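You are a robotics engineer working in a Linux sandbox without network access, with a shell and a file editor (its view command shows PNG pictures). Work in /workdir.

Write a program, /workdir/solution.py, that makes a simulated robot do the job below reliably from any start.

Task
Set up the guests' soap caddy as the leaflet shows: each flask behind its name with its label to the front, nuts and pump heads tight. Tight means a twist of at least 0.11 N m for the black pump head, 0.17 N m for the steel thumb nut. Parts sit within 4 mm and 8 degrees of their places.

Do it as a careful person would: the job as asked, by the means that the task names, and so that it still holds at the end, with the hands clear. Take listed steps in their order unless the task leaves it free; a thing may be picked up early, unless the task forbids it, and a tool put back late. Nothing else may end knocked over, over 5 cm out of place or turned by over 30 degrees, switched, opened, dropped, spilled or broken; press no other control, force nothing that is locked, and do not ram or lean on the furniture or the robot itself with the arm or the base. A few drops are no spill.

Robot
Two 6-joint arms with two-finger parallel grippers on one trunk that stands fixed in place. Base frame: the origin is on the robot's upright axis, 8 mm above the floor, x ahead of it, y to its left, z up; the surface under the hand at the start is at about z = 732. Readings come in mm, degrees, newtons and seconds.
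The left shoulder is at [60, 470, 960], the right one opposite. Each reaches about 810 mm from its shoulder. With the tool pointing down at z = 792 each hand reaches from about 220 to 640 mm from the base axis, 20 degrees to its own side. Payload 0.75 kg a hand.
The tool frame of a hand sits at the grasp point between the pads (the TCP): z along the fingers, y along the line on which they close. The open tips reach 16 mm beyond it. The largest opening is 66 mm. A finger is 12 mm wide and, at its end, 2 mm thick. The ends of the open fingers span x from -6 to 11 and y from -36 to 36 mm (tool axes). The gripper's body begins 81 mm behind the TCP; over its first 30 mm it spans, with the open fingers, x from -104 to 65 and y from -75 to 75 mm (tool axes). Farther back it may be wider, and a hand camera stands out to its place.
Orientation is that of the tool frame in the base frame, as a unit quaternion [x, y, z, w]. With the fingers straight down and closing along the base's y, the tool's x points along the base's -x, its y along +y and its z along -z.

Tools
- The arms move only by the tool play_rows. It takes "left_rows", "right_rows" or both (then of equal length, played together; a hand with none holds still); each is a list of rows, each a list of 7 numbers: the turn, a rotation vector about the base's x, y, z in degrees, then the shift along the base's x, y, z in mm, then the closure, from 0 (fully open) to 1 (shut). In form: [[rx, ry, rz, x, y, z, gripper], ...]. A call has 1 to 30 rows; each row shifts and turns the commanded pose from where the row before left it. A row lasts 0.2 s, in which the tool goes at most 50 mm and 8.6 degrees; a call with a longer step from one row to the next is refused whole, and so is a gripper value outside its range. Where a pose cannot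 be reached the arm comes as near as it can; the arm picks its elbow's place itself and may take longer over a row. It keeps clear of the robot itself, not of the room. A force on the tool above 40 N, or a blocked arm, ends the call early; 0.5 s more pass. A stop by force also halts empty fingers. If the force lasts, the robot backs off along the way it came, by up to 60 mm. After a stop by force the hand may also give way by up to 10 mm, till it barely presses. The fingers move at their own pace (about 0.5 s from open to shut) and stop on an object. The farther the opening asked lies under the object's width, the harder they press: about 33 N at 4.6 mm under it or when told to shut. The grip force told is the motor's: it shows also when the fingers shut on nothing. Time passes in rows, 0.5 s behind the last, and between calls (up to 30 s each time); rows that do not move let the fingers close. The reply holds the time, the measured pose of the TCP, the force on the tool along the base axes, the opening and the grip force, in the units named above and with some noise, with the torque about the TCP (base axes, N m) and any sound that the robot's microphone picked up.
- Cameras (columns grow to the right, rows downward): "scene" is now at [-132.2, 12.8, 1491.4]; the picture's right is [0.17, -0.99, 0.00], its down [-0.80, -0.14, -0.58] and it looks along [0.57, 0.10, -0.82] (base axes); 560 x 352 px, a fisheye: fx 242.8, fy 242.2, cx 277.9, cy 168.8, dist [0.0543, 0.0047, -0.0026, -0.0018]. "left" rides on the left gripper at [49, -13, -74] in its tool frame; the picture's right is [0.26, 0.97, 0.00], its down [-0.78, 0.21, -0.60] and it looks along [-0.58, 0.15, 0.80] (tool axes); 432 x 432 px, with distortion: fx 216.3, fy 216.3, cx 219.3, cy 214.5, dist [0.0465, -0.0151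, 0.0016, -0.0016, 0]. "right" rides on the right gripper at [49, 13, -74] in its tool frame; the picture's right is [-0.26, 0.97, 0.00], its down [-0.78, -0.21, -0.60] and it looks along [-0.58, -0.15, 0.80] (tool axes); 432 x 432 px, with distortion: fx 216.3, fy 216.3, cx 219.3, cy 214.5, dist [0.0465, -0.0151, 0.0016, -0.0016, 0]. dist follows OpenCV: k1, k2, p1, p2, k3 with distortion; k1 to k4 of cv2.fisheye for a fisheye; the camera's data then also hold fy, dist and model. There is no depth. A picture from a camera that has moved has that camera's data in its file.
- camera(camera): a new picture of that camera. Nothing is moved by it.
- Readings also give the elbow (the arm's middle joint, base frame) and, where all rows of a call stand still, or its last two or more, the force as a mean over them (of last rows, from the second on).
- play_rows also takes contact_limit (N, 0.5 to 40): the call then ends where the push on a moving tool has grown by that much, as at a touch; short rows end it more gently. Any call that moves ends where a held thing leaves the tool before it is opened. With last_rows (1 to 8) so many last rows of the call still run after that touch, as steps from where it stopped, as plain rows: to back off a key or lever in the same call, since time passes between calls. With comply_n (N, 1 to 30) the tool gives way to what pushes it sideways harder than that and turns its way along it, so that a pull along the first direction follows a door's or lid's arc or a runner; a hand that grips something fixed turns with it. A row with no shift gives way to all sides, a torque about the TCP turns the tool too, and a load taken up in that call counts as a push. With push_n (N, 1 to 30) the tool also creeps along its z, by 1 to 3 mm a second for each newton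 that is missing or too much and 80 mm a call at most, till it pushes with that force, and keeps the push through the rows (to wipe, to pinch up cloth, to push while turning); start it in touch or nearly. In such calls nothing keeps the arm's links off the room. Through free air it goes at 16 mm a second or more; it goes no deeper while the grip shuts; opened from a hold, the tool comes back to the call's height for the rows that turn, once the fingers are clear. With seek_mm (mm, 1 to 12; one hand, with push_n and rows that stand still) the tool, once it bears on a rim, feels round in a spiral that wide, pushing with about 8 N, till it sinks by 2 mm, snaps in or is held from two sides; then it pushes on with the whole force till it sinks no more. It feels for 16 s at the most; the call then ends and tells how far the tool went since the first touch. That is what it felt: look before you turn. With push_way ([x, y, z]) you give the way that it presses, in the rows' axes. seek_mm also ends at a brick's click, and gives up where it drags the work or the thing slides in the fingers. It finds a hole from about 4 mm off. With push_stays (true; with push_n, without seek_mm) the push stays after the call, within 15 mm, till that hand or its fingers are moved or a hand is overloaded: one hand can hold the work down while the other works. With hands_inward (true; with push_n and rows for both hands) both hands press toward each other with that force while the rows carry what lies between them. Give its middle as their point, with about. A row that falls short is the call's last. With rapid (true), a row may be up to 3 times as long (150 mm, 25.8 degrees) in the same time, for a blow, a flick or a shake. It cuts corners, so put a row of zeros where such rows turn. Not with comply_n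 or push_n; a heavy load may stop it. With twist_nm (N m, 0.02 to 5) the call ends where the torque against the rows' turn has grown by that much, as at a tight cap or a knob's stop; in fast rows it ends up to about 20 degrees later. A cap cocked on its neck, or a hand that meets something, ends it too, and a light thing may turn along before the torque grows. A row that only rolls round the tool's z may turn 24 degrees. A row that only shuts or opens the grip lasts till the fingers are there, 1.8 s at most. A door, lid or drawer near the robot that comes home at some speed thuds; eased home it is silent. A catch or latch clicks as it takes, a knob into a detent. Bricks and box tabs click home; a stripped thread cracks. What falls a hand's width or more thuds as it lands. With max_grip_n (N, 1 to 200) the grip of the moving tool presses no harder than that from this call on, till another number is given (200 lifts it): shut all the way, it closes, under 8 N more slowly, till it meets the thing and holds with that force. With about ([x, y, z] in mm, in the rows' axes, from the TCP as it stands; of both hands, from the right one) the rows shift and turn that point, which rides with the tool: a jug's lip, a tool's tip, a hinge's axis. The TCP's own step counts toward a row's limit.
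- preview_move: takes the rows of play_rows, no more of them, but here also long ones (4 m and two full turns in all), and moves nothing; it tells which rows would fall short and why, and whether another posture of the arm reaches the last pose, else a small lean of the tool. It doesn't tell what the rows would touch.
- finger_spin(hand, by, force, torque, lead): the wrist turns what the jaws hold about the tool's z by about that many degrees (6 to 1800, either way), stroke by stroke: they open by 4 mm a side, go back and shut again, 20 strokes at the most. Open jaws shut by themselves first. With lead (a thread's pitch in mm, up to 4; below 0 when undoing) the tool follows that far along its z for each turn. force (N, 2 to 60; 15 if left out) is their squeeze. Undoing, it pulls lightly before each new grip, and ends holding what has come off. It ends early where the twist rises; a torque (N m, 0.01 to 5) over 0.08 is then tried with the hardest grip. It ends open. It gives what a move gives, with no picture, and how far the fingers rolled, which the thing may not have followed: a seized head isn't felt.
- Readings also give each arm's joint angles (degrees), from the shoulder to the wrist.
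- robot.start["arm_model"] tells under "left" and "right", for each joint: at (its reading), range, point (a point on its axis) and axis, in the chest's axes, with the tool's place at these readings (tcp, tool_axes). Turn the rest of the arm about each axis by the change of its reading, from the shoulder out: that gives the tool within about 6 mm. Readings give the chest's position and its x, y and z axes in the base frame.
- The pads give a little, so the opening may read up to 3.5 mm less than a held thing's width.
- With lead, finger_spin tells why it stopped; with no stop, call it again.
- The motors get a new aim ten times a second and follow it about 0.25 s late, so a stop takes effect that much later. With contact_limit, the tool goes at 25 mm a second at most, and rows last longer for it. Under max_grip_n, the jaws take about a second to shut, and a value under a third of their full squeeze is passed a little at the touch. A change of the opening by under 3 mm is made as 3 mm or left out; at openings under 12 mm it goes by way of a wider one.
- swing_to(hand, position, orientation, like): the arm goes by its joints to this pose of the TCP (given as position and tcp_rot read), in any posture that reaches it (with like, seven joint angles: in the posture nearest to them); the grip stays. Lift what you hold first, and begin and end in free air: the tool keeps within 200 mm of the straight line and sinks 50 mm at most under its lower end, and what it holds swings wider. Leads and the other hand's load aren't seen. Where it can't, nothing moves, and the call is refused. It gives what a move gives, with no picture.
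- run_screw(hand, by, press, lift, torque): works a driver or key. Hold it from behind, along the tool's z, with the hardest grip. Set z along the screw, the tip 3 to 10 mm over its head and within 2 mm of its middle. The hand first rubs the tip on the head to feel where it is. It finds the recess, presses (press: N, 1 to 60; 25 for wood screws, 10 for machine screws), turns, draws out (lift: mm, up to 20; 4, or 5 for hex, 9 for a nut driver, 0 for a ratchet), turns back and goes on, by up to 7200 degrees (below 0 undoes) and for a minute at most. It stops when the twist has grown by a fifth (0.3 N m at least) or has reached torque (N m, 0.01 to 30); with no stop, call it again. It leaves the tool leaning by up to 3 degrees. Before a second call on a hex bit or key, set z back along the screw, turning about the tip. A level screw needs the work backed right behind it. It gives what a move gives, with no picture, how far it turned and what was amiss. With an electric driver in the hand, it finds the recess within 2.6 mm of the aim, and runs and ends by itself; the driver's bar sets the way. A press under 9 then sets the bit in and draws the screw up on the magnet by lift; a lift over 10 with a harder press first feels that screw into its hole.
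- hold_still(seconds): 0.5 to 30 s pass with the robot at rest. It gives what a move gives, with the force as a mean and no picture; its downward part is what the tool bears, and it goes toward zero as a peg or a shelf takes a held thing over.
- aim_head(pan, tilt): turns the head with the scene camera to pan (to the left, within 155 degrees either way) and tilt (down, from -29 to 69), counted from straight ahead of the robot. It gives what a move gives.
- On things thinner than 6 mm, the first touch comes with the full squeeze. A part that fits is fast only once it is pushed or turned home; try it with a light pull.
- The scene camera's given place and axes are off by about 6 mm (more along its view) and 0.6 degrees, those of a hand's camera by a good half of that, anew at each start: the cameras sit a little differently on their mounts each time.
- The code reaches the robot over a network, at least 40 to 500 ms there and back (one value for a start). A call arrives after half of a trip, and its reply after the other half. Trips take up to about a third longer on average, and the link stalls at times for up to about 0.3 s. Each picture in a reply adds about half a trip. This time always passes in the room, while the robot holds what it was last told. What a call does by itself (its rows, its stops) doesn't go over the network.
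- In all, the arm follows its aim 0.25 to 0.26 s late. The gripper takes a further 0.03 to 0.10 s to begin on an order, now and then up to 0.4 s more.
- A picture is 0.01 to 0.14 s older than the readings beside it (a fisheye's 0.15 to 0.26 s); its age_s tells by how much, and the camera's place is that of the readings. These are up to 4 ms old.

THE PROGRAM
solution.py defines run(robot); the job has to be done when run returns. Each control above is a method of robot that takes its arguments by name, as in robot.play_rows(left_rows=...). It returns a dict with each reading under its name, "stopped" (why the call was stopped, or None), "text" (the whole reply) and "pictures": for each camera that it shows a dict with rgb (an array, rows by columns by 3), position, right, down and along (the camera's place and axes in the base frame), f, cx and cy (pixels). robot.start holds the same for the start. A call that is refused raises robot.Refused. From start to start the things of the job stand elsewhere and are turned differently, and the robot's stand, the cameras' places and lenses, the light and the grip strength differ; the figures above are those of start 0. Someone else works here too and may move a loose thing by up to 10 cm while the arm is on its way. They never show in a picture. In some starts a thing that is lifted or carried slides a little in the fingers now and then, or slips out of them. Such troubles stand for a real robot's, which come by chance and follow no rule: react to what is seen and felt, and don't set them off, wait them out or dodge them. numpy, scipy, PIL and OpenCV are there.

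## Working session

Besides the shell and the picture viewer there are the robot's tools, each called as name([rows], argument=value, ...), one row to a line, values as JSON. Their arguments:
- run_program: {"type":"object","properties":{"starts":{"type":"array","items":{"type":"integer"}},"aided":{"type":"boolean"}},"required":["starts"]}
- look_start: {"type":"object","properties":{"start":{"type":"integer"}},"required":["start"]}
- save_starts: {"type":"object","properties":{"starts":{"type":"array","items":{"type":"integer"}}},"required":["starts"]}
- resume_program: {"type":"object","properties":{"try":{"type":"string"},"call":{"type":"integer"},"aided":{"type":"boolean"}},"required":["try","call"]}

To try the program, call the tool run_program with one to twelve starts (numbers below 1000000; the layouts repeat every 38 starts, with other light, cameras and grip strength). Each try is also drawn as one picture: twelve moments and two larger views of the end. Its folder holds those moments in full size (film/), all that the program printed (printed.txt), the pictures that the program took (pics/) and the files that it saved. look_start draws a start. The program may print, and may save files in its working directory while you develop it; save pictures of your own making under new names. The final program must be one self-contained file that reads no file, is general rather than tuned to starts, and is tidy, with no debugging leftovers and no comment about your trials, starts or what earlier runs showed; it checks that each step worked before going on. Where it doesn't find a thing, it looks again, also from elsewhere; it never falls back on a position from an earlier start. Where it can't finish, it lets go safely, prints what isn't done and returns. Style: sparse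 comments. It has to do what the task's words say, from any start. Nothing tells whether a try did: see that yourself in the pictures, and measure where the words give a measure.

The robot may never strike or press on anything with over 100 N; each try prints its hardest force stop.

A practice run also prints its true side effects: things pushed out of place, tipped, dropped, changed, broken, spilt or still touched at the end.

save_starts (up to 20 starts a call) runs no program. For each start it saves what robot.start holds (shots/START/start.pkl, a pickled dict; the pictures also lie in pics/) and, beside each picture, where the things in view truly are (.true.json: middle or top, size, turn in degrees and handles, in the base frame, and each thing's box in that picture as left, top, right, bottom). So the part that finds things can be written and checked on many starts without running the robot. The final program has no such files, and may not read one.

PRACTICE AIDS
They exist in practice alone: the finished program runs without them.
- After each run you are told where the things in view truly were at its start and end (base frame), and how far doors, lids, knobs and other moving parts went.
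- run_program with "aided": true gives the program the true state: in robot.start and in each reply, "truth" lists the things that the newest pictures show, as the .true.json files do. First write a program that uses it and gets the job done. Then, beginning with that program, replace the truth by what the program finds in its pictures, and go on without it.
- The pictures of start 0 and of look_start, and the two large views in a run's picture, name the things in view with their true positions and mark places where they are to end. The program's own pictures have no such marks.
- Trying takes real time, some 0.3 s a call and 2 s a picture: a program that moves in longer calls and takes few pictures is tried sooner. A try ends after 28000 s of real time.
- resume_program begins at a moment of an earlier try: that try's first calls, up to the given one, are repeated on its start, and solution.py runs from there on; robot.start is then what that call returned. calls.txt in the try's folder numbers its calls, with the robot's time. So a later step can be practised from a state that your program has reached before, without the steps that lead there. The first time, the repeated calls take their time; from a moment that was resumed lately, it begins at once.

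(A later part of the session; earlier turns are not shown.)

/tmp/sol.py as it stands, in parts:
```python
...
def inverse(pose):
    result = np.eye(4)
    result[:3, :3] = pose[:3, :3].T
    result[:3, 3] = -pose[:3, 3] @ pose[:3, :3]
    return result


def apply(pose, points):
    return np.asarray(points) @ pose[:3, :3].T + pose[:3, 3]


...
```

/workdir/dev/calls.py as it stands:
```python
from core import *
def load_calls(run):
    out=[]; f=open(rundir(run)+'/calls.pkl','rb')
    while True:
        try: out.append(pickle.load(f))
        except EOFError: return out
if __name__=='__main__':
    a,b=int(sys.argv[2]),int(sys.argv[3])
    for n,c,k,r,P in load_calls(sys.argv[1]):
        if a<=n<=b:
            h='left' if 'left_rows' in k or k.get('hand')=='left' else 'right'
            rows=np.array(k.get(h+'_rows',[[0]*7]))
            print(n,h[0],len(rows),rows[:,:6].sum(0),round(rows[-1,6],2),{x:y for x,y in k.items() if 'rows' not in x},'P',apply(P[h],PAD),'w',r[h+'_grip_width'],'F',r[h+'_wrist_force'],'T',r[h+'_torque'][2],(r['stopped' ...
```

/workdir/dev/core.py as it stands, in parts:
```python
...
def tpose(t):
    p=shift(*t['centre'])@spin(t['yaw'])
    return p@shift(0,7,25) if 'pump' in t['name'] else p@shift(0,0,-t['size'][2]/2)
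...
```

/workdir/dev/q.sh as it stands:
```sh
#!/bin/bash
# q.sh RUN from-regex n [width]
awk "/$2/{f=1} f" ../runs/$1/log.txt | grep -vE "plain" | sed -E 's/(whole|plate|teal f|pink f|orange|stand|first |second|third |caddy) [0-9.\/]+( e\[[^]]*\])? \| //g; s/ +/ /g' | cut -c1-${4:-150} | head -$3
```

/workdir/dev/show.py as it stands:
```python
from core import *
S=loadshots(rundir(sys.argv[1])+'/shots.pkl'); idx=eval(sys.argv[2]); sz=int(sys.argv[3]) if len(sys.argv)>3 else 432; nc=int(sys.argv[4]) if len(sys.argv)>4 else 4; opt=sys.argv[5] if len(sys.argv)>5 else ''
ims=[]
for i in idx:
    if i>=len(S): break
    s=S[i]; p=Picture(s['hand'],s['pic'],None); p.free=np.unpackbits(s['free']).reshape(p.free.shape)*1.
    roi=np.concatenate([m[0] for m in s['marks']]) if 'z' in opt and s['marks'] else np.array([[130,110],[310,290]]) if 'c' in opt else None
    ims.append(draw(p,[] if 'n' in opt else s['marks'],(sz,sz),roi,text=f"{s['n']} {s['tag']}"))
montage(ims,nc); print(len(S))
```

run_program(starts=[448,442,437,418,412,414,392,428,402,394,393,398], aided=true)

```text
start 448: the program ran to its end; ended at 437 s after 206 calls; force stops 0; side effects: none; picture: runs/069_start448/film.png
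truly, at the start (base frame, mm): black bottle caddy middle [511.0, -69.0, 809.0], turned -63.0 degrees; steel drip dish middle [394.0, 323.0, 743.0], turned -56.0 degrees; teal shampoo flask middle [648.0, 143.0, 807.0], turned -83.0 degrees; pink conditioner flask middle [630.0, 396.0, 807.0], turned 74.0 degrees; orange shower gel flask middle [504.0, 179.0, 807.0], turned -90.0 degrees; silver lock plate middle [355.0, -118.0, 753.0], turned -92.0 degrees; steel thumb nut middle [341.0, -282.0, 744.0], turned -50.0 degrees; steel thumb nut middle [480.0, -386.0, 744.0], turned -158.0 degrees; black pump head middle [583.0, -291.0, 825.0], turned -64.0 degrees; black pump head middle [610.0, -347.0, 825.0], turned -64.0 degrees; black pump head middle [637.0, -403.0, 825.0], turned -64.0 degrees; grey plate rest middle [355.0, -118.0, 743.0], turned -92.0 degrees
truly, at the end (base frame, mm): black bottle caddy middle [514.0, -68.0, 809.0], turned -63.0 degrees; steel drip dish middle [488.0, -83.0, 756.0], turned -63.0 degrees; teal shampoo flask middle [648.0, 143.0, 807.0], turned -83.0 degrees; pink conditioner flask middle [630.0, 396.0, 807.0], turned 74.0 degrees; orange shower gel flask middle [504.0, 179.0, 807.0], turned -90.0 degrees; silver lock plate middle [355.0, -118.0, 753.0], turned -92.0 degrees; steel thumb nut middle [341.0, -282.0, 744.0], turned -50.0 degrees; steel thumb nut middle [480.0, -386.0, 744.0], turned -158.0 degrees; black pump head middle [583.0, -291.0, 825.0], turned -64.0 degrees; black pump head middle [610.0, -347.0, 825.0], turned -64.0 degrees; black pump head middle [637.0, -403.0, 825.0], turned -64.0 degrees
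32 drip dish: the dish does not sit right
pecks 3 moves 3 cpu 72 di[1.6 1.1 3. ]/0

start 442: the program ran to its end; ended at 310 s after 150 calls; force stops 0; side effects: none; picture: runs/069_start442/film.png
truly, at the start (base frame, mm): black bottle caddy middle [432.0, -138.0, 821.0], turned -124.0 degrees; steel drip dish middle [411.0, 243.0, 755.0], turned -94.0 degrees; teal shampoo flask middle [564.0, 108.0, 819.0], turned -76.0 degrees; pink conditioner flask middle [470.0, 379.0, 819.0], turned -112.0 degrees; orange shower gel flask middle [475.0, 125.0, 819.0], turned -140.0 degrees; silver lock plate middle [290.0, -15.0, 765.0], turned -89.0 degrees; steel thumb nut middle [275.0, -233.0, 755.0], turned -125.0 degrees; steel thumb nut middle [350.0, -303.0, 755.0], turned -72.0 degrees; black pump head middle [434.0, -371.0, 837.0], turned -91.0 degrees; black pump head middle [432.0, -433.0, 837.0], turned -91.0 degrees; black pump head middle [431.0, -495.0, 837.0], turned -91.0 degrees; grey plate rest middle [290.0, -15.0, 755.0], turned -89.0 degrees; grey drying stand middle [439.0, -433.0, 805.0], turned -91.0 degrees
truly, at the end (base frame, mm): black bottle caddy middle [432.0, -137.0, 821.0], turned -124.0 degrees; steel drip dish middle [408.0, -120.0, 765.0], turned 56.0 degrees; teal shampoo flask middle [564.0, 108.0, 819.0], turned -76.0 degrees; pink conditioner flask middle [470.0, 379.0, 819.0], turned -112.0 degrees; orange shower gel flask middle [475.0, 125.0, 819.0], turned -140.0 degrees; silver lock plate middle [290.0, -15.0, 765.0], turned -89.0 degrees; steel thumb nut middle [275.0, -233.0, 755.0], turned -125.0 degrees; steel thumb nut middle [350.0, -303.0, 755.0], turned -72.0 degrees; black pump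 head middle [434.0, -371.0, 837.0], turned -91.0 degrees; black pump head middle [432.0, -433.0, 837.0], turned -91.0 degrees; black pump head middle [431.0, -495.0, 837.0], turned -91.0 degrees; grey drying stand middle [439.0, -433.0, 805.0], turned -91.0 degrees
32 drip dish: the dish is not where it was
pecks 2 moves 3 cpu 75 di

start 437: the program ran to its end; ended at 652 s after 270 calls; force stops 0; side effects: none; picture: runs/069_start437/film.png
truly, at the start (base frame, mm): black bottle caddy middle [486.0, -56.0, 803.0], turned -108.0 degrees; steel drip dish middle [386.0, 318.0, 737.0], turned 47.0 degrees; teal shampoo flask middle [500.0, 287.0, 801.0], turned -143.0 degrees; pink conditioner flask middle [621.0, 280.0, 801.0], turned -104.0 degrees; orange shower gel flask middle [618.0, 118.0, 801.0], turned 41.0 degrees; silver lock plate middle [322.0, -14.0, 747.0], turned -101.0 degrees; steel thumb nut middle [338.0, -211.0, 738.0], turned -129.0 degrees; steel thumb nut middle [301.0, -349.0, 738.0], turned -67.0 degrees; black pump head middle [423.0, -268.0, 819.0], turned -102.0 degrees; black pump head middle [410.0, -329.0, 819.0], turned -102.0 degrees; black pump head middle [397.0, -389.0, 819.0], turned -102.0 degrees; grey plate rest middle [322.0, -14.0, 737.0], turned -101.0 degrees; grey drying stand middle [417.0, -330.0, 787.0], turned -102.0 degrees
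truly, at the end (base frame, mm): black bottle caddy middle [489.0, -57.0, 803.0], turned -109.0 degrees; steel drip dish middle [461.0, -47.0, 750.0], turned -109.0 degrees; teal shampoo flask middle [500.0, 287.0, 801.0], turned -143.0 degrees; pink conditioner flask middle [621.0, 280.0, 801.0], turned -104.0 degrees; orange shower gel flask middle [618.0, 118.0, 801.0], turned 41.0 degrees; silver lock plate middle [322.0, -14.0, 747.0], turned -101.0 degrees; steel thumb nut middle [338.0, -211.0, 738.0], turned -129.0 degrees; steel thumb nut middle [301.0, -349.0, 738.0], turned -67.0 degrees; black pump head middle [423.0, -268.0, 819.0], turned -102.0 degrees; black pump head middle [410.0, -329.0, 819.0], turned -102.0 degrees; black pump head middle [397.0, -389.0, 819.0], turned -102.0 degrees; grey drying stand middle [417.0, -330.0, 787.0], turned -102.0 degrees
32 drip dish: the dish does not sit right
115 drip dish: the grip missed the dish
192 drip dish: the dish is not where it was
252 drip dish: the grip missed the dish
pecks 1 moves 6 cpu 88

start 418: the program ran to its end; ended at 437 s after 210 calls; force stops 0; side effects: none; picture: runs/069_start418/film.png
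truly, at the start (base frame, mm): black bottle caddy middle [485.0, -100.0, 817.0], turned 71.0 degrees; steel drip dish middle [321.0, 293.0, 751.0], turned 140.0 degrees; teal shampoo flask middle [435.0, 211.0, 815.0], turned 75.0 degrees; pink conditioner flask middle [462.0, 297.0, 815.0], turned 15.0 degrees; orange shower gel flask middle [436.0, 84.0, 815.0], turned -94.0 degrees; silver lock plate middle [305.0, -84.0, 761.0], turned -116.0 degrees; black pump head middle [443.0, -347.0, 833.0], turned -114.0 degrees; black pump head middle [418.0, -404.0, 833.0], turned -114.0 degrees; black pump head middle [393.0, -460.0, 833.0], turned -114.0 degrees; grey plate rest middle [305.0, -84.0, 751.0], turned -116.0 degrees; grey drying stand middle [424.0, -407.0, 801.0], turned -114.0 degrees; soap caddy leaflet middle [685.0, 272.0, 876.0], turned -100.0 degrees
truly, at the end (base frame, mm): black bottle caddy middle [485.0, -100.0, 817.0], turned 71.0 degrees; steel drip dish middle [513.0, -109.0, 761.0], turned -109.0 degrees; teal shampoo flask middle [435.0, 211.0, 815.0], turned 75.0 degrees; pink conditioner flask middle [462.0, 297.0, 815.0], turned 15.0 degrees; orange shower gel flask middle [436.0, 84.0, 815.0], turned -94.0 degrees; silver lock plate middle [305.0, -84.0, 761.0], turned -116.0 degrees; steel thumb nut middle [253.0, -288.0, 751.0], turned -121.0 degrees; steel thumb nut middle [276.0, -368.0, 751.0], turned -95.0 degrees; black pump head middle [443.0, -347.0, 833.0], turned -114.0 degrees; black pump head middle [418.0, -404.0, 833.0], turned -114.0 degrees; black pump head middle [393.0, -460.0, 833.0], turned -114.0 degrees; grey drying stand middle [424.0, -407.0, 801.0], turned -114.0 degrees
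32 drip dish: the dish does not sit right
pecks 3 moves 3 cpu 71 di

start 412: the program ran to its end; ended at 201 s after 92 calls; force stops 0; side effects: none; picture: runs/069_start412/film.png
truly, at the start (base frame, mm): black bottle caddy middle [416.0, 41.0, 803.0], turned -99.0 degrees; steel drip dish middle [259.0, 345.0, 737.0], turned -127.0 degrees; teal shampoo flask middle [318.0, 212.0, 801.0], turned 147.0 degrees; pink conditioner flask middle [470.0, 405.0, 801.0], turned -17.0 degrees; orange shower gel flask middle [534.0, 231.0, 801.0], turned -46.0 degrees; silver lock plate middle [244.0, 31.0, 747.0], turned -69.0 degrees; steel thumb nut middle [377.0, -166.0, 738.0], turned 29.0 degrees; steel thumb nut middle [262.0, -237.0, 738.0], turned -79.0 degrees; black pump head middle [536.0, -168.0, 819.0], turned -86.0 degrees; black pump head middle [540.0, -230.0, 819.0], turned -86.0 degrees; black pump head middle [529.0, -316.0, 743.0], turned -88.0 degrees; grey plate rest middle [244.0, 31.0, 737.0], turned -69.0 degrees; grey drying stand middle [547.0, -230.0, 787.0], turned -86.0 degrees
truly, at the end (base frame, mm): black bottle caddy middle [416.0, 41.0, 803.0], turned -99.0 degrees; steel drip dish middle [387.0, 45.0, 747.0], turned -99.0 degrees; teal shampoo flask middle [318.0, 212.0, 801.0], turned 147.0 degrees; pink conditioner flask middle [470.0, 405.0, 801.0], turned -17.0 degrees; orange shower gel flask middle [534.0, 231.0, 801.0], turned -46.0 degrees; silver lock plate middle [244.0, 31.0, 747.0], turned -69.0 degrees; steel thumb nut middle [377.0, -166.0, 738.0], turned 29.0 degrees; steel thumb nut middle [262.0, -237.0, 738.0], turned -79.0 degrees; black pump head middle [536.0, -168.0, 819.0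], turned -86.0 degrees; black pump head middle [540.0, -230.0, 819.0], turned -86.0 degrees; black pump head middle [529.0, -316.0, 743.0], turned -88.0 degrees

pecks 1 moves 1 cpu 74 di

start 414: the program ran to its end; ended at 197 s after 96 calls; force stops 0; side effects: none; picture: runs/069_start414/film.png
truly, at the start (base frame, mm): black bottle caddy middle [417.0, 27.0, 807.0], turned -89.0 degrees; steel drip dish middle [554.0, 308.0, 741.0], turned 65.0 degrees; teal shampoo flask middle [431.0, 327.0, 805.0], turned -109.0 degrees; pink conditioner flask middle [524.0, 449.0, 805.0], turned -116.0 degrees; orange shower gel flask middle [331.0, 259.0, 805.0], turned 41.0 degrees; silver lock plate middle [239.0, 15.0, 751.0], turned -93.0 degrees; steel thumb nut middle [443.0, -138.0, 741.0], turned -40.0 degrees; steel thumb nut middle [348.0, -292.0, 741.0], turned -5.0 degrees; black pump head middle [426.0, -209.0, 823.0], turned -86.0 degrees; black pump head middle [430.0, -271.0, 823.0], turned -86.0 degrees; black pump head middle [435.0, -333.0, 823.0], turned -86.0 degrees; grey drying stand middle [437.0, -271.0, 791.0], turned -86.0 degrees; grey plate rest middle [239.0, 15.0, 741.0], turned -93.0 degrees
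truly, at the end (base frame, mm): black bottle caddy middle [417.0, 27.0, 807.0], turned -89.0 degrees; steel drip dish middle [388.0, 26.0, 751.0], turned -89.0 degrees; teal shampoo flask middle [431.0, 327.0, 805.0], turned -109.0 degrees; pink conditioner flask middle [524.0, 449.0, 805.0], turned -116.0 degrees; orange shower gel flask middle [331.0, 259.0, 805.0], turned 41.0 degrees; silver lock plate middle [239.0, 15.0, 751.0], turned -93.0 degrees; steel thumb nut middle [443.0, -138.0, 741.0], turned -40.0 degrees; steel thumb nut middle [348.0, -292.0, 741.0], turned -5.0 degrees; black pump head middle [426.0, -209.0, 823.0], turned -86.0 degrees; black pump head middle [430.0, -271.0, 823.0], turned -86.0 degrees; black pump head middle [435.0, -333.0, 823.0], turned -86.0 degrees; grey drying stand middle [437.0, -271.0, 791.0], turned -86.0 degrees

pecks 1 moves 1 cpu 63 di

start 392: the program ran to its end; ended at 231 s after 91 calls; force stops 0; side effects: none; picture: runs/069_start392/film.png
truly, at the start (base frame, mm): black bottle caddy middle [481.0, -55.0, 814.0], turned -87.0 degrees; steel drip dish middle [353.0, 164.0, 748.0], turned 14.0 degrees; teal shampoo flask middle [443.0, 256.0, 812.0], turned -71.0 degrees; pink conditioner flask middle [419.0, 353.0, 812.0], turned 83.0 degrees; orange shower gel flask middle [490.0, 171.0, 812.0], turned -85.0 degrees; silver lock plate middle [296.0, -131.0, 758.0], turned -70.0 degrees; steel thumb nut middle [459.0, -258.0, 749.0], turned -80.0 degrees; steel thumb nut middle [398.0, -349.0, 749.0], turned -68.0 degrees; black pump head middle [548.0, -266.0, 830.0], turned -92.0 degrees; black pump head middle [546.0, -328.0, 830.0], turned -92.0 degrees; black pump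 head middle [545.0, -390.0, 830.0], turned -92.0 degrees; grey plate rest middle [296.0, -131.0, 748.0], turned -70.0 degrees; grey drying stand middle [554.0, -328.0, 798.0], turned -92.0 degrees
truly, at the end (base frame, mm): black bottle caddy middle [481.0, -55.0, 814.0], turned -87.0 degrees; steel drip dish middle [451.0, -58.0, 758.0], turned -87.0 degrees; teal shampoo flask middle [443.0, 256.0, 812.0], turned -71.0 degrees; pink conditioner flask middle [419.0, 353.0, 812.0], turned 83.0 degrees; orange shower gel flask middle [490.0, 171.0, 812.0], turned -85.0 degrees; silver lock plate middle [296.0, -131.0, 758.0], turned -70.0 degrees; steel thumb nut middle [459.0, -258.0, 749.0], turned -80.0 degrees; steel thumb nut middle [398.0, -349.0, 749.0], turned -68.0 degrees; black pump head middle [548.0, -266.0, 830.0], turned -92.0 degrees; black pump head middle [546.0, -328.0, 830.0], turned -92.0 degrees; black pump head middle [545.0, -390.0, 830.0], turned -92.0 degrees; grey drying stand middle [554.0, -328.0, 798.0], turned -92.0 degrees; grey plate rest middle [296.0, -131.0, 748.0], turned -70.0 degrees

pecks 1 moves 1 cpu 65 di

start 428: the program ran to its end; ended at 202 s after 93 calls; force stops 0; side effects: none; picture: runs/069_start428/film.png
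truly, at the start (base frame, mm): black bottle caddy middle [418.0, 50.0, 820.0], turned -105.0 degrees; steel drip dish middle [578.0, 331.0, 754.0], turned -98.0 degrees; teal shampoo flask middle [372.0, 405.0, 818.0], turned -122.0 degrees; pink conditioner flask middle [519.0, 516.0, 818.0], turned 127.0 degrees; orange shower gel flask middle [566.0, 141.0, 818.0], turned 69.0 degrees; silver lock plate middle [252.0, 69.0, 764.0], turned -103.0 degrees; steel thumb nut middle [347.0, -139.0, 755.0], turned -110.0 degrees; steel thumb nut middle [335.0, -267.0, 755.0], turned -71.0 degrees; black pump head middle [487.0, -174.0, 836.0], turned -104.0 degrees; black pump head middle [472.0, -235.0, 836.0], turned -104.0 degrees; black pump head middle [457.0, -295.0, 836.0], turned -104.0 degrees; grey drying stand middle [479.0, -236.0, 804.0], turned -104.0 degrees; grey plate rest middle [252.0, 69.0, 754.0], turned -103.0 degrees; notebook middle [731.0, -314.0, 754.0], turned -11.0 degrees
truly, at the end (base frame, mm): black bottle caddy middle [420.0, 48.0, 820.0], turned -105.0 degrees; steel drip dish middle [391.0, 54.0, 764.0], turned 75.0 degrees; teal shampoo flask middle [372.0, 405.0, 818.0], turned -122.0 degrees; pink conditioner flask middle [519.0, 516.0, 818.0], turned 127.0 degrees; orange shower gel flask middle [566.0, 141.0, 818.0], turned 69.0 degrees; silver lock plate middle [252.0, 69.0, 764.0], turned -103.0 degrees; steel thumb nut middle [347.0, -139.0, 755.0], turned -110.0 degrees; steel thumb nut middle [335.0, -267.0, 755.0], turned -71.0 degrees; black pump head middle [487.0, -174.0, 836.0], turned -104.0 degrees; black pump head middle [472.0, -235.0, 836.0], turned -104.0 degrees; black pump head middle [457.0, -295.0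, 836.0], turned -104.0 degrees; grey drying stand middle [479.0, -236.0, 804.0], turned -104.0 degrees

pecks 1 moves 1 cpu 65 di

start 402: the program ran to its end; ended at 351 s after 159 calls; force stops 0; side effects: none; picture: runs/069_start402/film.png
truly, at the start (base frame, mm): black bottle caddy middle [474.0, 100.0, 817.0], turned -92.0 degrees; steel drip dish middle [318.0, 257.0, 751.0], turned 154.0 degrees; teal shampoo flask middle [526.0, 356.0, 815.0], turned -67.0 degrees; pink conditioner flask middle [456.0, 461.0, 815.0], turned -114.0 degrees; orange shower gel flask middle [588.0, 166.0, 815.0], turned -92.0 degrees; silver lock plate middle [346.0, 45.0, 761.0], turned -99.0 degrees; steel thumb nut middle [272.0, -88.0, 752.0], turned -20.0 degrees; steel thumb nut middle [331.0, -147.0, 752.0], turned 110.0 degrees; black pump head middle [497.0, -149.0, 833.0], turned -95.0 degrees; black pump head middle [491.0, -211.0, 833.0], turned -95.0 degrees; black pump head middle [486.0, -273.0, 833.0], turned -95.0 degrees; grey plate rest middle [346.0, 45.0, 751.0], turned -99.0 degrees; grey drying stand middle [498.0, -212.0, 801.0], turned -95.0 degrees; soap caddy leaflet middle [759.0, 253.0, 877.0], turned -82.0 degrees
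truly, at the end (base frame, mm): black bottle caddy middle [474.0, 100.0, 817.0], turned -92.0 degrees; steel drip dish middle [443.0, 100.0, 761.0], turned -93.0 degrees; teal shampoo flask middle [526.0, 356.0, 815.0], turned -67.0 degrees; pink conditioner flask middle [456.0, 461.0, 815.0], turned -114.0 degrees; orange shower gel flask middle [588.0, 166.0, 815.0], turned -92.0 degrees; silver lock plate middle [346.0, 45.0, 761.0], turned -99.0 degrees; steel thumb nut middle [272.0, -88.0, 752.0], turned -20.0 degrees; steel thumb nut middle [331.0, -147.0, 752.0], turned 110.0 degrees; black pump head middle [497.0, -149.0, 833.0], turned -95.0 degrees; black pump head middle [491.0, -211.0, 833.0], turned -95.0 degrees; black pump head middle [486.0, -273.0, 833.0], turned -95.0 degrees; grey drying stand middle [498.0, -212.0, 801.0], turned -95.0 degrees
32 drip dish: the dish is not where it was
61 drip dish: the dish does not sit right
pecks 1 moves 2 cpu 77 di

start 394: the program ran to its end; ended at 203 s after 96 calls; force stops 0; side effects: none; picture: runs/069_start394/film.png
truly, at the start (base frame, mm): black bottle caddy middle [460.0, 52.0, 812.0], turned -90.0 degrees; steel drip dish middle [347.0, 418.0, 746.0], turned -82.0 degrees; teal shampoo flask middle [453.0, 357.0, 810.0], turned -128.0 degrees; pink conditioner flask middle [481.0, 457.0, 810.0], turned 37.0 degrees; orange shower gel flask middle [536.0, 279.0, 810.0], turned -69.0 degrees; silver lock plate middle [306.0, 151.0, 756.0], turned -78.0 degrees; steel thumb nut middle [355.0, -88.0, 746.0], turned -80.0 degrees; steel thumb nut middle [384.0, -241.0, 746.0], turned -113.0 degrees; black pump head middle [577.0, -166.0, 828.0], turned -102.0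 degrees; black pump head middle [564.0, -227.0, 828.0], turned -102.0 degrees; black pump head middle [550.0, -287.0, 828.0], turned -102.0 degrees; grey plate rest middle [306.0, 151.0, 746.0], turned -78.0 degrees; grey drying stand middle [571.0, -228.0, 796.0], turned -102.0 degrees
truly, at the end (base frame, mm): black bottle caddy middle [460.0, 52.0, 812.0], turned -90.0 degrees; steel drip dish middle [430.0, 52.0, 756.0], turned -90.0 degrees; teal shampoo flask middle [453.0, 357.0, 810.0], turned -128.0 degrees; pink conditioner flask middle [481.0, 457.0, 810.0], turned 37.0 degrees; orange shower gel flask middle [536.0, 279.0, 810.0], turned -69.0 degrees; silver lock plate middle [306.0, 151.0, 756.0], turned -78.0 degrees; steel thumb nut middle [355.0, -88.0, 746.0], turned -80.0 degrees; steel thumb nut middle [384.0, -241.0, 746.0], turned -113.0 degrees; black pump head middle [577.0, -166.0, 828.0], turned -102.0 degrees; black pump head middle [564.0, -227.0, 828.0], turned -102.0 degrees; black pump head middle [550.0, -287.0, 828.0], turned -102.0 degrees; grey plate rest middle [306.0, 151.0, 746.0], turned -78.0 degrees

pecks 1 moves 1 cpu 63 di

start 393: the program ran to its end; ended at 200 s after 95 calls; force stops 0; side effects: none; picture: runs/069_start393/film.png
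truly, at the start (base frame, mm): black bottle caddy middle [399.0, 27.0, 812.0], turned -78.0 degrees; steel drip dish middle [256.0, 316.0, 746.0], turned 53.0 degrees; teal shampoo flask middle [496.0, 320.0, 810.0], turned -84.0 degrees; pink conditioner flask middle [378.0, 357.0, 810.0], turned -107.0 degrees; orange shower gel flask middle [488.0, 243.0, 810.0], turned -109.0 degrees; silver lock plate middle [217.0, 39.0, 756.0], turned -89.0 degrees; steel thumb nut middle [388.0, -282.0, 747.0], turned 7.0 degrees; steel thumb nut middle [297.0, -264.0, 747.0], turned -62.0 degrees; black pump head middle [533.0, -207.0, 828.0], turned -115.0 degrees; black pump head middle [507.0, -263.0, 828.0], turned -115.0 degrees; black pump head middle [480.0, -320.0, 828.0], turned -115.0 degrees; grey drying stand middle [513.0, -266.0, 796.0], turned -115.0 degrees; grey plate rest middle [217.0, 39.0, 746.0], turned -89.0 degrees
truly, at the end (base frame, mm): black bottle caddy middle [399.0, 26.0, 812.0], turned -78.0 degrees; steel drip dish middle [370.0, 19.0, 756.0], turned -78.0 degrees; teal shampoo flask middle [496.0, 320.0, 810.0], turned -84.0 degrees; pink conditioner flask middle [378.0, 357.0, 810.0], turned -107.0 degrees; orange shower gel flask middle [488.0, 243.0, 810.0], turned -109.0 degrees; silver lock plate middle [217.0, 39.0, 756.0], turned -89.0 degrees; steel thumb nut middle [388.0, -282.0, 747.0], turned 7.0 degrees; steel thumb nut middle [297.0, -264.0, 747.0], turned -62.0 degrees; black pump head middle [533.0, -207.0, 828.0], turned -115.0 degrees; black pump head middle [507.0, -263.0, 828.0], turned -115.0 degrees; black pump head middle [480.0, -320.0, 828.0], turned -115.0 degrees; grey drying stand middle [513.0, -266.0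, 796.0], turned -115.0 degrees

pecks 1 moves 1 cpu 63 di

start 398: the program ran to its end; ended at 279 s after 122 calls; force stops 0; side effects: none; picture: runs/069_start398/film.png
truly, at the start (base frame, mm): black bottle caddy middle [509.0, 11.0, 821.0], turned -81.0 degrees; steel drip dish middle [476.0, 426.0, 755.0], turned -103.0 degrees; teal shampoo flask middle [534.0, 330.0, 819.0], turned -128.0 degrees; pink conditioner flask middle [560.0, 439.0, 819.0], turned 145.0 degrees; orange shower gel flask middle [584.0, 181.0, 819.0], turned -97.0 degrees; silver lock plate middle [324.0, -25.0, 765.0], turned -122.0 degrees; steel thumb nut middle [461.0, -225.0, 756.0], turned -151.0 degrees; steel thumb nut middle [303.0, -229.0, 756.0], turned -91.0 degrees; black pump head middle [635.0, -236.0, 837.0], turned -106.0 degrees; black pump head middle [617.0, -295.0, 837.0], turned -106.0 degrees; black pump head middle [600.0, -355.0, 837.0], turned -106.0 degrees; grey plate rest middle [324.0, -25.0, 755.0], turned -122.0 degrees; grey drying stand middle [624.0, -297.0, 805.0], turned -106.0 degrees
truly, at the end (base frame, mm): black bottle caddy middle [509.0, 11.0, 821.0], turned -81.0 degrees; steel drip dish middle [480.0, 5.0, 765.0], turned 99.0 degrees; teal shampoo flask middle [534.0, 330.0, 819.0], turned -128.0 degrees; pink conditioner flask middle [560.0, 439.0, 819.0], turned 145.0 degrees; orange shower gel flask middle [584.0, 181.0, 819.0], turned -97.0 degrees; silver lock plate middle [324.0, -25.0, 765.0], turned -122.0 degrees; steel thumb nut middle [461.0, -225.0, 756.0], turned -151.0 degrees; steel thumb nut middle [303.0, -229.0, 756.0], turned -91.0 degrees; black pump head middle [635.0, -236.0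, 837.0], turned -106.0 degrees; black pump head middle [617.0, -295.0, 837.0], turned -106.0 degrees; black pump head middle [600.0, -355.0, 837.0], turned -106.0 degrees

pecks 2 moves 2 cpu 65 di
```

```bash
cd /workdir/dev; for r in 448 437 418 402; do echo "--- $r"; grep -E "^==|lowered|down dish|left dish|choose dish|Setback" ../runs/069_start$r/log.txt | sed -E 's/ +/ /g' | cut -c1-190; done
```

```text
--- 448
 choose dish table [0.4, 0.4] True [397.9 329.1 730.4] e[-180. 3.9 6.1 -5.6]
== [32] dish left lean 0 w1.5 to table cost 3.5 [330. 120. 0.] 45 False
#11 [35] left dish 0.83/358/3.9 e[-179.9 5.1 6. -3.1]
#12 [37] left dish 0.82/364/1.2 e[-179.8 5.3 6.3 -3. ]
#13 [39] left dish 0.82/388/1.0 e[-179.8 4.9 6.2 -3. ]
#14 [44] left dish 0.84/196/1.4 e[-179.9 4.6 5.6 -2.8]
#15 [46] left dish 0.81/195/2.4 e[-179.6 4.7 4.4 -3.3]
#16 [48] left dish 0.81/194/0.7 e[-179.9 4.6 4.9 -2.8]
 [56] lowered dish [-0.5 -0.4 -0. 1.2 -2.1 0.4] [-0.8, 1.2, 9.8] 2.1
== [60] dish right lean 30 w1.5 to caddy cost 0.6 [ 0. -31.1 10. ] 180 True
 [100] lowered dish [-9.3 -3. 0.1 4. -3.3 3.2] [-5.1, -4.0, 8.6] 2.2
 [101] down dish [-9.8 -3.1 -0.4 3.1 0.4 3. ] [-10.2, -8.5, 3.8] 2.1
 [102] down dish [-10. -3.3 -0.1 -1.7 1.2 3.5] [-5.9, -6.5, 3.0] 2.1
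 [103] down dish [-10. -2.8 0.3 -4.5 3. 3.7] [-10.4, -6.1, 4.1] 2.1
 [104] down dish [-9.7 -3.1 0.3 -4.4 3.7 4.7] [10.2, 7.8, -2.6] 2.2
 choose dish caddy [0.2, 0.09, 0.03, 0.01, -0.0, 0.1, 0.15, 0.21, 0.22, 0.25, 0.22] True [485.2 -66.1 746. ] e[178.2 4.2 4.9 -3. ]
 [119] left dish [ 1.6 -3. 178.7 -12.6 2.8 2.1]
Setback at the drip dish: the dish does not sit right
== [145] dish right lean -30 w1.5 to caddy cost 0.6 [ 0. -31.1 10. ] 180 True
 [180] lowered dish [-10.3 -2.9 -0.1 4.5 -2.5 2.6] [-2.1, -3.7, 9.5] 2.5
 [181] down dish [-10.5 -2.9 0.1 3.3 -1.9 2.2] [-10.7, -9.5, 9.9] 2.6
 [182] down dish [-10.1 -3.1 0.8 -2.8 -0.6 1.3] [-12.1, -10.3, 8.2] 2.8
 [183] down dish [-10.3 -3.1 1. -2.8 0.3 1.6] [-11.5, -10.3, 8.3] 2.8
 [184] down dish [-10.1 -3.1 0.7 -2.9 1.2 3. ] [10.0, 4.1, 1.8] 2.7
 choose dish caddy [0.22, 0.1, 0.1, 0.11, 0.02, 0.17, 0.22, 0.1, 0.12, 0.22, 0.22] True [491.8 -79.9 745.2] e[-179.9 3.8 3.1 -3.8]
 [200] left dish [ 1.6 1.9 -179.4 2. 1.9 0.4]
--- 437
 choose dish table [0.38, 0.39] True [392.3 315.7 725.7] e[-0.2 6.3 -2.3 -4.3]
== [32] dish left lean 30 w1.5 to caddy cost 7.8 [ 0. -31.1 10. ] 0 True
#11 [35] left dish 0.80/264/2.2 e[-0.1 7.3 -1.6 -5.3]
#12 [37] left dish 0.79/284/0.6 e[ 0. 7.3 -1.6 -5.2]
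#13 [39] left dish 0.75/314/1.2 e[ 0.1 7.4 -1.7 -5. ]
#14 [47] left dish 0.72/238/2.5 e[-0.8 6.3 -4.5 -8.5]
 [70] lowered dish [ 9.5 3. -0. -4.2 3.5 4.9] [-22.2, 22.3, 14.2] 1.9
 [71] down dish [11. 2.9 0.2 -1.4 4.4 4.2] [9.4, -6.5, -2.3] 1.9
 [72] down dish [11.2 2.9 0.1 0.5 4.5 4.4] [-3.9, 6.0, 4.0] 1.9
 [73] down dish [10.7 3.1 0. 0.1 -0.4 2.2] [12.3, -10.7, -3.8] 1.9
 [74] down dish [11.2 3.4 0. 0.3 3.3 3. ] [-10.4, 12.9, 2.0] 2.2
 choose dish caddy [0.14, 0.19, 0.17, 0.25, 0.21, 0.06, 0.11, 0.14, 0.01, 0.25, 0.24] True [466.3 -51.5 739.9] e[-0.4 7.3 -3.5 -3.1]
 [89] left dish [9.9 0.1 0.1 1.3 3.5 2.8]
Setback at the drip dish: the dish does not sit right
== [115] dish right lean 10 w1.5 to caddy cost 0.2 [ 0. -31.1 10. ] 0 True
Setback at the drip dish: the grip missed the dish
== [153] dish right lean 20 w1.5 to caddy cost 0.2 [ 0. -31.1 10. ] 0 True
Setback at the drip dish: the grip missed the dish
== [192] dish right lean 10 w1.5 to caddy cost 1.1 [ 0. -31.1 10. ] 0 True
Setback at the drip dish: the dish is not where it was
== [221] dish right lean 20 w1.5 to caddy cost 1.2 [ 0. -31.1 10. ] 0 True
Setback at the drip dish: the dish is not where it was
== [252] dish right lean -20 w1.5 to caddy cost 1.8 [ 0. -31.1 10. ] 0 True
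Setback at the drip dish: the grip missed the dish
--- 418
 choose dish table [0.4, 0.4] True [315.6 293.3 739.8] e[-0.4 -5.4 0.3 -4.2]
== [32] dish left lean 0 w1.5 to table cost 4.6 [290. 160. 0.] -90 False
#11 [35] left dish 0.85/276/1.7 e[-0.7 -4.8 -0.7 -4.9]
#12 [37] left dish 0.85/362/0.7 e[-0.9 -4.6 -1.1 -4.9]
#15 [46] left dish 0.81/204/5.1 e[ 0. -7.9 3.1 -1.3]
#16 [49] left dish 0.82/201/2.0 e[ 0.1 -8. 1.6 -0.2]
 [59] lowered dish [-0.1 0. 0. -0.2 -0. 2.7] [-1.6, 2.0, 13.6] 2.3
#17 [63] left dish 0.83/345/4.8 e[-0.1 -6.7 -0.4 -0.5]
== [63] dish right lean -30 w1.5 to caddy cost 0.8 [ 0. -31.1 10. ] 180 True
 [104] lowered dish [-10.6 2.2 -0.3 -2.3 -5.5 2.9] [-2.0, -1.4, 7.3] 2.3
 [105] down dish [-10.7 3. -0.2 -1.4 -2.8 3.2] [-7.4, -4.8, 1.7] 2.0
 [106] down dish [-10.1 3.3 0.1 0.2 -2.2 3.5] [-10.1, -10.3, 4.6] 2.0
 [107] down dish [-10.6 3.2 -0.1 0.2 -2. 3.4] [9.0, 2.1, -4.9] 2.0
 [108] down dish [-10.4 3.3 -0.1 0.1 -1. 3.5] [-7.5, -9.4, 2.0] 2.0
 choose dish caddy [0.22, 0.22, 0.22, 0.27, 0.27, 0.13, 0.19, 0.16, 0.17, 0.27, 0.27] True [ 512.9 -110.3 754.7] e[ 0.2 -3.1 -1.3 -1.3]
 [123] left dish [ -0.7 -13.4 -179. 0.9 -2.3 2.5]
Setback at the drip dish: the dish does not sit right
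== [149] dish right lean 0 w1.5 to caddy cost 0.0 [ 0. -31.1 10. ] 180 True
 [185] lowered dish [-8.4 5.4 0.2 -4.3 -4.3 4.2] [-10.8, -9.0, 5.6] 2.0
 [186] down dish [-10.3 3.1 0.4 0.2 -0.1 3.5] [13.8, 10.7, -3.0] 2.0
 [187] down dish [-10.2 3.1 0.2 1. 0.7 4.7] [-5.6, -3.6, 0.9] 2.0
 [188] down dish [-10.4 3.1 -0. 1.2 0.6 4.9] [13.8, 8.7, -2.7] 2.0
 [189] down dish [-10.4 3.3 0.1 1.4 0.3 6.4] [-13.1, -13.8, 2.3] 2.0
 choose dish caddy [0.29, 0.21, 0.23, 0.16, 0.18, 0.13, 0.19, 0.25, 0.16, 0.28, 0.26] True [ 508.9 -109.4 751.8] e[ 0.6 -4.1 -0.4 -2.2]
 [204] left dish [ -0.3 0. -179.9 0.4 1.5 -0. ]
--- 402
 choose dish table [0.39, 0.39] True [328.9 252.7 737.3] e[-0.8 10.9 -4.3 -6.7]
== [32] dish left lean 0 w1.5 to caddy cost 0.0 [ 0. -31.1 10. ] 0 True
Setback at the drip dish: the dish is not where it was
 choose dish table [0.4, 0.4] True [331.3 314.8 738. ] e[-0.3 10.3 -3.2 -6. ]
== [61] dish left lean -10 w1.5 to caddy cost 0.1 [ 0. -31.1 10. ] 0 True
#23 [64] left dish 0.84/306/0.7 e[-0.2 10.4 -3.2 -5.9]
#24 [66] left dish 0.84/315/0.4 e[-0.3 10.6 -3.2 -5.9]
#25 [68] left dish 0.84/336/0.7 e[-0.3 10.8 -3.3 -5.8]
#26 [72] left dish 0.84/192/0.9 e[-0.7 11.3 -3.9 -5.4]
 [97] lowered dish [-6.3 0.2 0.2 -3.5 -3.3 5. ] [-4.5, 3.1, 8.4] 2.0
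 [98] down dish [-10. 3.1 -0.4 -2.1 -1.3 4.8] [-7.8, 7.7, 2.9] 2.0
 [99] down dish [-10.2 3.4 -0.7 -0.3 -0. 4.3] [-9.4, 10.7, 3.2] 2.0
 [100] down dish [-10.5 3.4 -0.5 -0.3 1. 4. ] [-11.8, 10.6, 2.8] 2.0
 [101] down dish [-10.6 3.3 -0.4 -0.3 1.2 3.9] [-13.4, 15.3, 5.7] 2.0
 choose dish caddy [0.29, 0.03, 0.03, 0.22, -0.02, 0.17, 0.24, 0.3, 0.15, 0.28, 0.29] True [449.8 93.5 752.8] e[-1. 6.8 -6.5 -1.2]
 [117] left dish [ 0.6 -0.4 -0.7 3.4 -0.9 2.3]
Setback at the drip dish: the dish does not sit right
 choose dish caddy [0.3, 0.03, 0.04, 0.22, -0.02, 0.17, 0.25, 0.28, 0.15, 0.28, 0.29] True [450.9 96.2 750.4] e[-0.6 7.9 -3.8 -3.6]
 [153] left dish [ 0.6 0.1 -0.5 0.4 -0.2 0.3]
```

```bash
cd /workdir/dev; cat > t33.py <<'E'
from calls import *
a,b=int(sys.argv[2]),int(sys.argv[3]); C=None
for n,c,k,r,P in load_calls(sys.argv[1]):
    T=r.get('truth') or []
    if a<=n<=b:
        h='left' if 'left_rows' in k else 'right'
        C=next((tpose(t) for t in T if 'bottle caddy' in t['name']),C); D=[t for t in T if 'dish' in t['name']]
        rows=np.array(k[h+'_rows'])
        if C is None: print(n,'no truth'); continue
        R=C[:3,:3].T
        print(n,h[0],'cmd',R@rows[:,3:6].sum(0),'pad',apply(inverse(C)@P[h],PAD),'w',r[h+'_grip_width'],'F',R@r[h+'_wrist_force'],'dish',[apply(inverse(C),d['centre'])-(0,-31.1,17) for d in D],C[:2,3])
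E
timeout 100 python3 t33.py 069_start448 172 192 | cut -c1-200; timeout 100 python3 t33.py 069_start437 60 80 | cut -c1-200
```

```text
172 r cmd [ 1.6  0.1 -0.5] pad [ 10.1 -45.8  37.9] w 2.1 F [-0.  -6.4  1.2] dish [array([10. , -4.3, 14. ])] [514. -68.]
173 r cmd [ 0.4  0.8 -2.8] pad [ 10.7 -45.2  36. ] w 2.1 F [ 0.  -3.3  2. ] dish [array([11.4, -3.9, 12. ])] [514. -68.]
174 r cmd [-0.9 -0.4 -2.4] pad [ 10.7 -44.4  34.8] w 2.1 F [ 0.6 -0.1  0.8] dish [array([10.9, -2.5, 11. ])] [514. -68.]
175 r cmd [-0.1 -2.3 -2.5] pad [ 10.4 -45.8  32.5] w 2.1 F [ 0.5 -1.9  1.8] dish [array([10. , -4.3,  9. ])] [514. -68.]
176 r cmd [ 0.1  1.1 -2.8] pad [ 10.7 -46.1  31.1] w 2.1 F [ 1.  -5.5  3.9] dish [array([10.9, -4.8,  7. ])] [514. -68.]
177 r cmd [-0.5 -0.  -3. ] pad [ 11.2 -44.6  29.3] w 2.1 F [-0.2  1.2  4.2] dish [array([10.9, -2.5,  6. ])] [514. -68.]
178 r cmd [-1.3 -1.  -2.3] pad [ 10.7 -44.4  28.7] w 2.2 F [ 0.6 -1.   5.1] dish [array([10.9, -2.5,  5. ])] [514. -68.]
179 r cmd [-0.2 -2.3 -2.5] pad [ 10.5 -44.9  28.1] w 2.3 F [1.4 1.9 6.6] dish [array([10.5, -3.4,  5. ])] [514. -68.]
180 r cmd [ 0.   0.5 -2.8] pad [ 10.5 -43.8  27.2] w 2.5 F [ 2.3 -3.6  9.5] dish [array([10. , -2.1,  5. ])] [514. -68.]
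181 r cmd [-4.1  3.4  2.7] pad [  9.3 -43.2  26.8] w 2.6 F [  3.6 -13.8   9.9] dish [array([ 9.1, -1.6,  4. ])] [514. -68.]
182 r cmd [-3.9  2.6  0.2] pad [  3.4 -41.9  25.9] w 2.8 F [  3.7 -15.5   8.2] dish [array([3.3, 0.2, 4. ])] [514. -68.]
183 r cmd [3.1 2.4 0.6] pad [  3.4 -40.9  26.2] w 2.8 F [  4.  -14.9   8.3] dish [array([2.9, 1.6, 4. ])] [514. -68.]
184 r cmd [-5.1  4.1 22.1] pad [  3.3 -40.1  27.6] w 2.7 F [ 0.9 10.8  1.8] dish [array([2.9, 1.6, 5. ])] [514. -68.]
185 r cmd [ 2.6 -2.3 -3.7] pad [  2.6 -41.7  28.8] w 2.2 F [-0.2 -2.7  0.6] dish [array([ 2. , -0.2,  5. ])] [514. -68.]
186 r cmd [0. 0. 0.] pad [  2.2 -41.4  31.1] w 17.2 F [ 1.9 -9.6  0.2] dish [array([1.6, 1.1, 3. ])] [514. -68.]
187 r cmd [27.  10.  60.1] pad [ 27.5 -35.5  71.4] w 17.2 F [ 0.1 -0.7 -3.7] dish [array([1.6, 1.1, 3. ])] [514. -68.]
188 l cmd [-465.9  102.8  264.4] pad [-535.3   -5.7  353.2] w 66.0 F [4.5 3.5 3.6] dish [array([1.6, 1.1, 3. ])] [514. -68.]
189 r cmd [ 170.4 -349.1  259. ] pad [ 191.6 -377.7  352.4] w 17.2 F [1.  5.1 2.9] dish [array([1.6, 1.1, 3. ])] [514. -68.]
190 r cmd [0. 0. 0.] pad [ 192.4 -378.1  352.2] w 65.4 F [2.1 5.1 3.5] dish [array([1.6, 1.1, 3. ])] [514. -68.]
191 r cmd [-232.2  243.9 -258. ] pad [  -6.8 -117.6   97.3] w 65.4 F [-0.6  1.4  1.1] dish [array([1.6, 1.1, 3. ])] [514. -68.]
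60 l cmd [-1.3  2.  -2.2] pad [-36.3  -3.1  43.3] w 1.9 F [ -6.2 -13.6   1.3] dish [array([-3. ,  4.9, 19. ])] [486. -56.]
61 l cmd [-0.7 -2.2 -0.3] pad [-35.9  -5.5  42.4] w 1.9 F [-2.7 -6.8  1. ] dish [array([-3.1,  1.7, 19. ])] [486. -56.]
62 l cmd [-1.1  2.4 -0.2] pad [-37.   -3.3  42.4] w 1.9 F [0.5 2.9 0.8] dish [array([-4. ,  4.6, 19. ])] [486. -56.]
63 l cmd [ 1.4 -2.8 -0.5] pad [-37.8  -3.5  41.7] w 1.9 F [-2.5 -5.2  0.1] dish [array([-4.9,  4.3, 18. ])] [486. -56.]
64 l cmd [ 1.2 -0.5 -5.5] pad [-37.2  -4.8  38. ] w 1.9 F [-2.1 -2.   1.4] dish [array([-3.7,  3.6, 14. ])] [486. -56.]
65 l cmd [ 0.2  0.4 -2.7] pad [-36.2  -4.3  35.2] w 1.9 F [2.8 4.5 2. ] dish [array([-2.7,  3.9, 11. ])] [486. -56.]
66 l cmd [-2.9  1.2 -3. ] pad [-36.5  -3.7  34.8] w 1.9 F [-2.1 -6.2  2. ] dish [array([-2.7,  3.9, 11. ])] [486. -56.]
67 l cmd [-0.4 -0.5 -2.7] pad [-36.6  -3.7  34.6] w 1.9 F [-3.3 -8.1  4.1] dish [array([-3.7,  3.6, 10. ])] [486. -56.]
68 l cmd [ 1.6 -1.5 -2.6] pad [-36.7  -5.5  30.4] w 1.9 F [ -5.3 -11.6   5.1] dish [array([-3.4,  2.7,  6. ])] [486. -56.]
69 l cmd [-1.6  2.  -2.5] pad [-36.6  -5.4  30.2] w 1.9 F [ -7.7 -16.5   8.8] dish [array([-3.4,  2.7,  6. ])] [486. -56.]
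70 l cmd [-0.4  0.9 -2.7] pad [-36.6  -5.2  30.1] w 1.9 F [-14.3 -28.   14.2] dish [array([-3.4,  2.7,  6. ])] [486. -56.]
71 l cmd [ 9.8  2.9 31.6] pad [-33.7  -5.5  29.8] w 1.9 F [ 3.1 11.  -2.3] dish [array([-0. ,  3.6,  6. ])] [486. -56.]
72 l cmd [  1.2  -6.8 -24.1] pad [-31.8  -5.4  30. ] w 1.9 F [-4.4 -5.6  4. ] dish [array([2.2, 3.3, 6. ])] [486. -56.]
73 l cmd [ 1.3  1.  24.2] pad [-32.2 -10.2  27.8] w 1.9 F [ 6.1 15.1 -3.8] dish [array([ 1.6, -1.1,  4. ])] [486. -56.]
74 l cmd [ -0.2  -2.1 -24. ] pad [-31.9  -6.6  28.8] w 2.2 F [ -8.8 -14.    2. ] dish [array([1.9, 1.1, 5. ])] [486. -56.]
75 l cmd [-3.7  7.1  6.1] pad [-31.9  -5.5  29.5] w 1.9 F [-3.4 -6.9  1.8] dish [array([1.2, 3. , 6. ])] [486. -56.]
76 l cmd [0. 0. 0.] pad [-31.3 -11.   29.6] w 14.4 F [-3.6 -1.   6.8] dish [array([0.9, 0.7, 3. ])] [488. -57.]
77 l cmd [ 0.5  2.7 79.8] pad [-30.8  -5.7  86.7] w 17.0 F [-0.3 -1.8 -4.3] dish [array([0.9, 0.7, 3. ])] [488. -57.]
78 l cmd [-340.9 -363.1  229.8] pad [-368.7 -360.2  358.7] w 17.0 F [0.9 5.1 2.3] dish [array([0.9, 0.7, 3. ])] [488. -57.]
79 r cmd [340.   -5.3 251.1] pad [406.9 -96.1 355.2] w 66.0 F [-2.2  0.2 -3.7] dish [array([0.9, 0.7, 3. ])] [488. -57.]
80 r cmd [0. 0. 0.] pad [406.9 -96.1 355.2] w 66.0 F [-1.4  1.6 -3. ] dish [array([0.9, 0.7, 3. ])] [488. -57.]
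```

```bash
cd /workdir/dev; ./q.sh 069_start437 'CHECKPOINT 115' 40 200; timeout 100 python3 t33.py 069_start437 117 131 | cut -c1-200; timeout 100 python3 show.py 069_start437 "[21,22,23,35,36,37]" 432 3 z
```

```text
** CHECKPOINT 115 t 292.7 cpu 71 recovered
== [115] dish right lean 10 w1.5 to caddy cost 0.2 [ 0. -31.1 10. ] 0 True
#35 [118] right dish 0.59/380/4.3 e[-0.5 9.3 -3.5 -5.3]
#36 [120] right dish 0.55/546/1.5 e[-0.6 9.3 -3.7 -5.6]
#37 [122] right dish 0.56/586/2.3 e[-0.6 9.8 -3.2 -6. ]
Setback at the drip dish: the grip missed the dish
** CHECKPOINT 125 t 319.7 cpu 71 recover
** CHECKPOINT 153 t 380.6 cpu 75 recovered
== [153] dish right lean 20 w1.5 to caddy cost 0.2 [ 0. -31.1 10. ] 0 True
#49 [156] right dish 0.45/262/1.8 e[-0.8 6.2 -3.7 -3.7]
#50 [158] right dish 0.44/270/0.3 e[-0.7 5.9 -3.7 -3.7]
#51 [160] right dish 0.47/564/3.8 e[-0.9 9.1 -5.4 -3.7]
Setback at the drip dish: the grip missed the dish
** CHECKPOINT 164 t 408.8 cpu 75 recover
** CHECKPOINT 192 t 470.7 cpu 79 recovered
== [192] dish right lean 10 w1.5 to caddy cost 1.1 [ 0. -31.1 10. ] 0 True
#63 [195] right dish 0.34/476/3.1 e[-0.5 7.1 -1.3 -4.5]
Setback at the drip dish: the dish is not where it was
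** CHECKPOINT 195 t 481.9 cpu 79 recover
** CHECKPOINT 221 t 537.8 cpu 83 recovered
== [221] dish right lean 20 w1.5 to caddy cost 1.2 [ 0. -31.1 10. ] 0 True
#75 [224] right dish 0.36/432/4.4 e[-0.4 7.5 -0.4 -5.1]
Setback at the drip dish: the dish is not where it was
** CHECKPOINT 224 t 548.7 cpu 84 recover
** CHECKPOINT 252 t 608.9 cpu 87 recovered
== [252] dish right lean -20 w1.5 to caddy cost 1.8 [ 0. -31.1 10. ] 0 True
#87 [255] right dish 0.68/348/5.7 e[-0.3 8.2 -3.7 -5.9]
#88 [257] right dish 0.68/363/4.6 e[-0.2 8.1 -4.6 -6.3]
#89 [259] right dish 0.60/380/3.7 e[-0.3 8.1 -4.9 -6.7]
Setback at the drip dish: the grip missed the dish
Not done: drip dish, teal flask, pink flask, orange flask, lock plate, left thumb nut, right thumb nut, pump head on the teal flask, pump head on the pink flask, pump head on the orange flask
** CHECKPOINT 269 t 651.0 cpu 88 end
117 r cmd [-403.2   46.  -281. ] pad [  7.6 -45.3  67. ] w 17.5 F [ 9.1 -3.5  1.8] dish [array([0.9, 0.7, 3. ])] [488. -57.]
119 r cmd [-1.4 -2.8 16.3] pad [  9.9 -48.6  62.3] w 17.5 F [-11.    3.3  -2.4] dish [array([0.9, 0.7, 3. ])] [488. -57.]
121 r cmd [ -1.8   7.4 -44.8] pad [  5.4 -43.9  38.4] w 17.5 F [ 7.1 -2.9  2.5] dish [array([0.9, 0.7, 3. ])] [488. -57.]
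123 r cmd [ -5.3   4.  -20.6] pad [ -1.2 -38.7  17.8] w 17.5 F [ 9.5 -4.   2.7] dish [array([0.9, 0.7, 3. ])] [488. -57.]
124 r cmd [ 1.9 -2.3 -0.5] pad [  0.2 -38.8  17.9] w 17.5 F [ 4.1 -0.2  1.9] dish [array([0.9, 0.7, 3. ])] [488. -57.]
125 r cmd [0. 0. 0.] pad [ -0.6 -43.2  17.4] w 6.5 F [ 3.  -2.8  5.6] dish [array([ 0.6, -1.5,  4. ])] [488. -57.]
126 l cmd [-0.1  1.8 -0.7] pad [-369. -364.  355.] w 66.0 F [-1.   1.8  0.4] dish [array([ 0.6, -1.5,  4. ])] [488. -57.]
127 r cmd [-1.5  1.   6.2] pad [ -0.6 -43.3  17.5] w 6.2 F [ 3.8 -2.3  0.8] dish [array([ 0.6, -1.5,  4. ])] [488. -57.]
128 r cmd [0. 0. 0.] pad [  0.3 -42.1  17.4] w 17.3 F [ 6.6 -2.5  1.1] dish [array([ 0.3, -0.5,  0. ])] [488. -57.]
129 r cmd [  8.2 -10.2  71.6] pad [  9.6 -49.9  74.6] w 17.3 F [-8.7  3.  -3.1] dish [array([ 0.3, -0.5,  0. ])] [488. -57.]
130 r cmd [402.6 -43.9 255. ] pad [404.8 -96.1 356.5] w 17.3 F [-2.4  4.7  1.1] dish [array([ 0.3, -0.5,  0. ])] [488. -57.]
90
```

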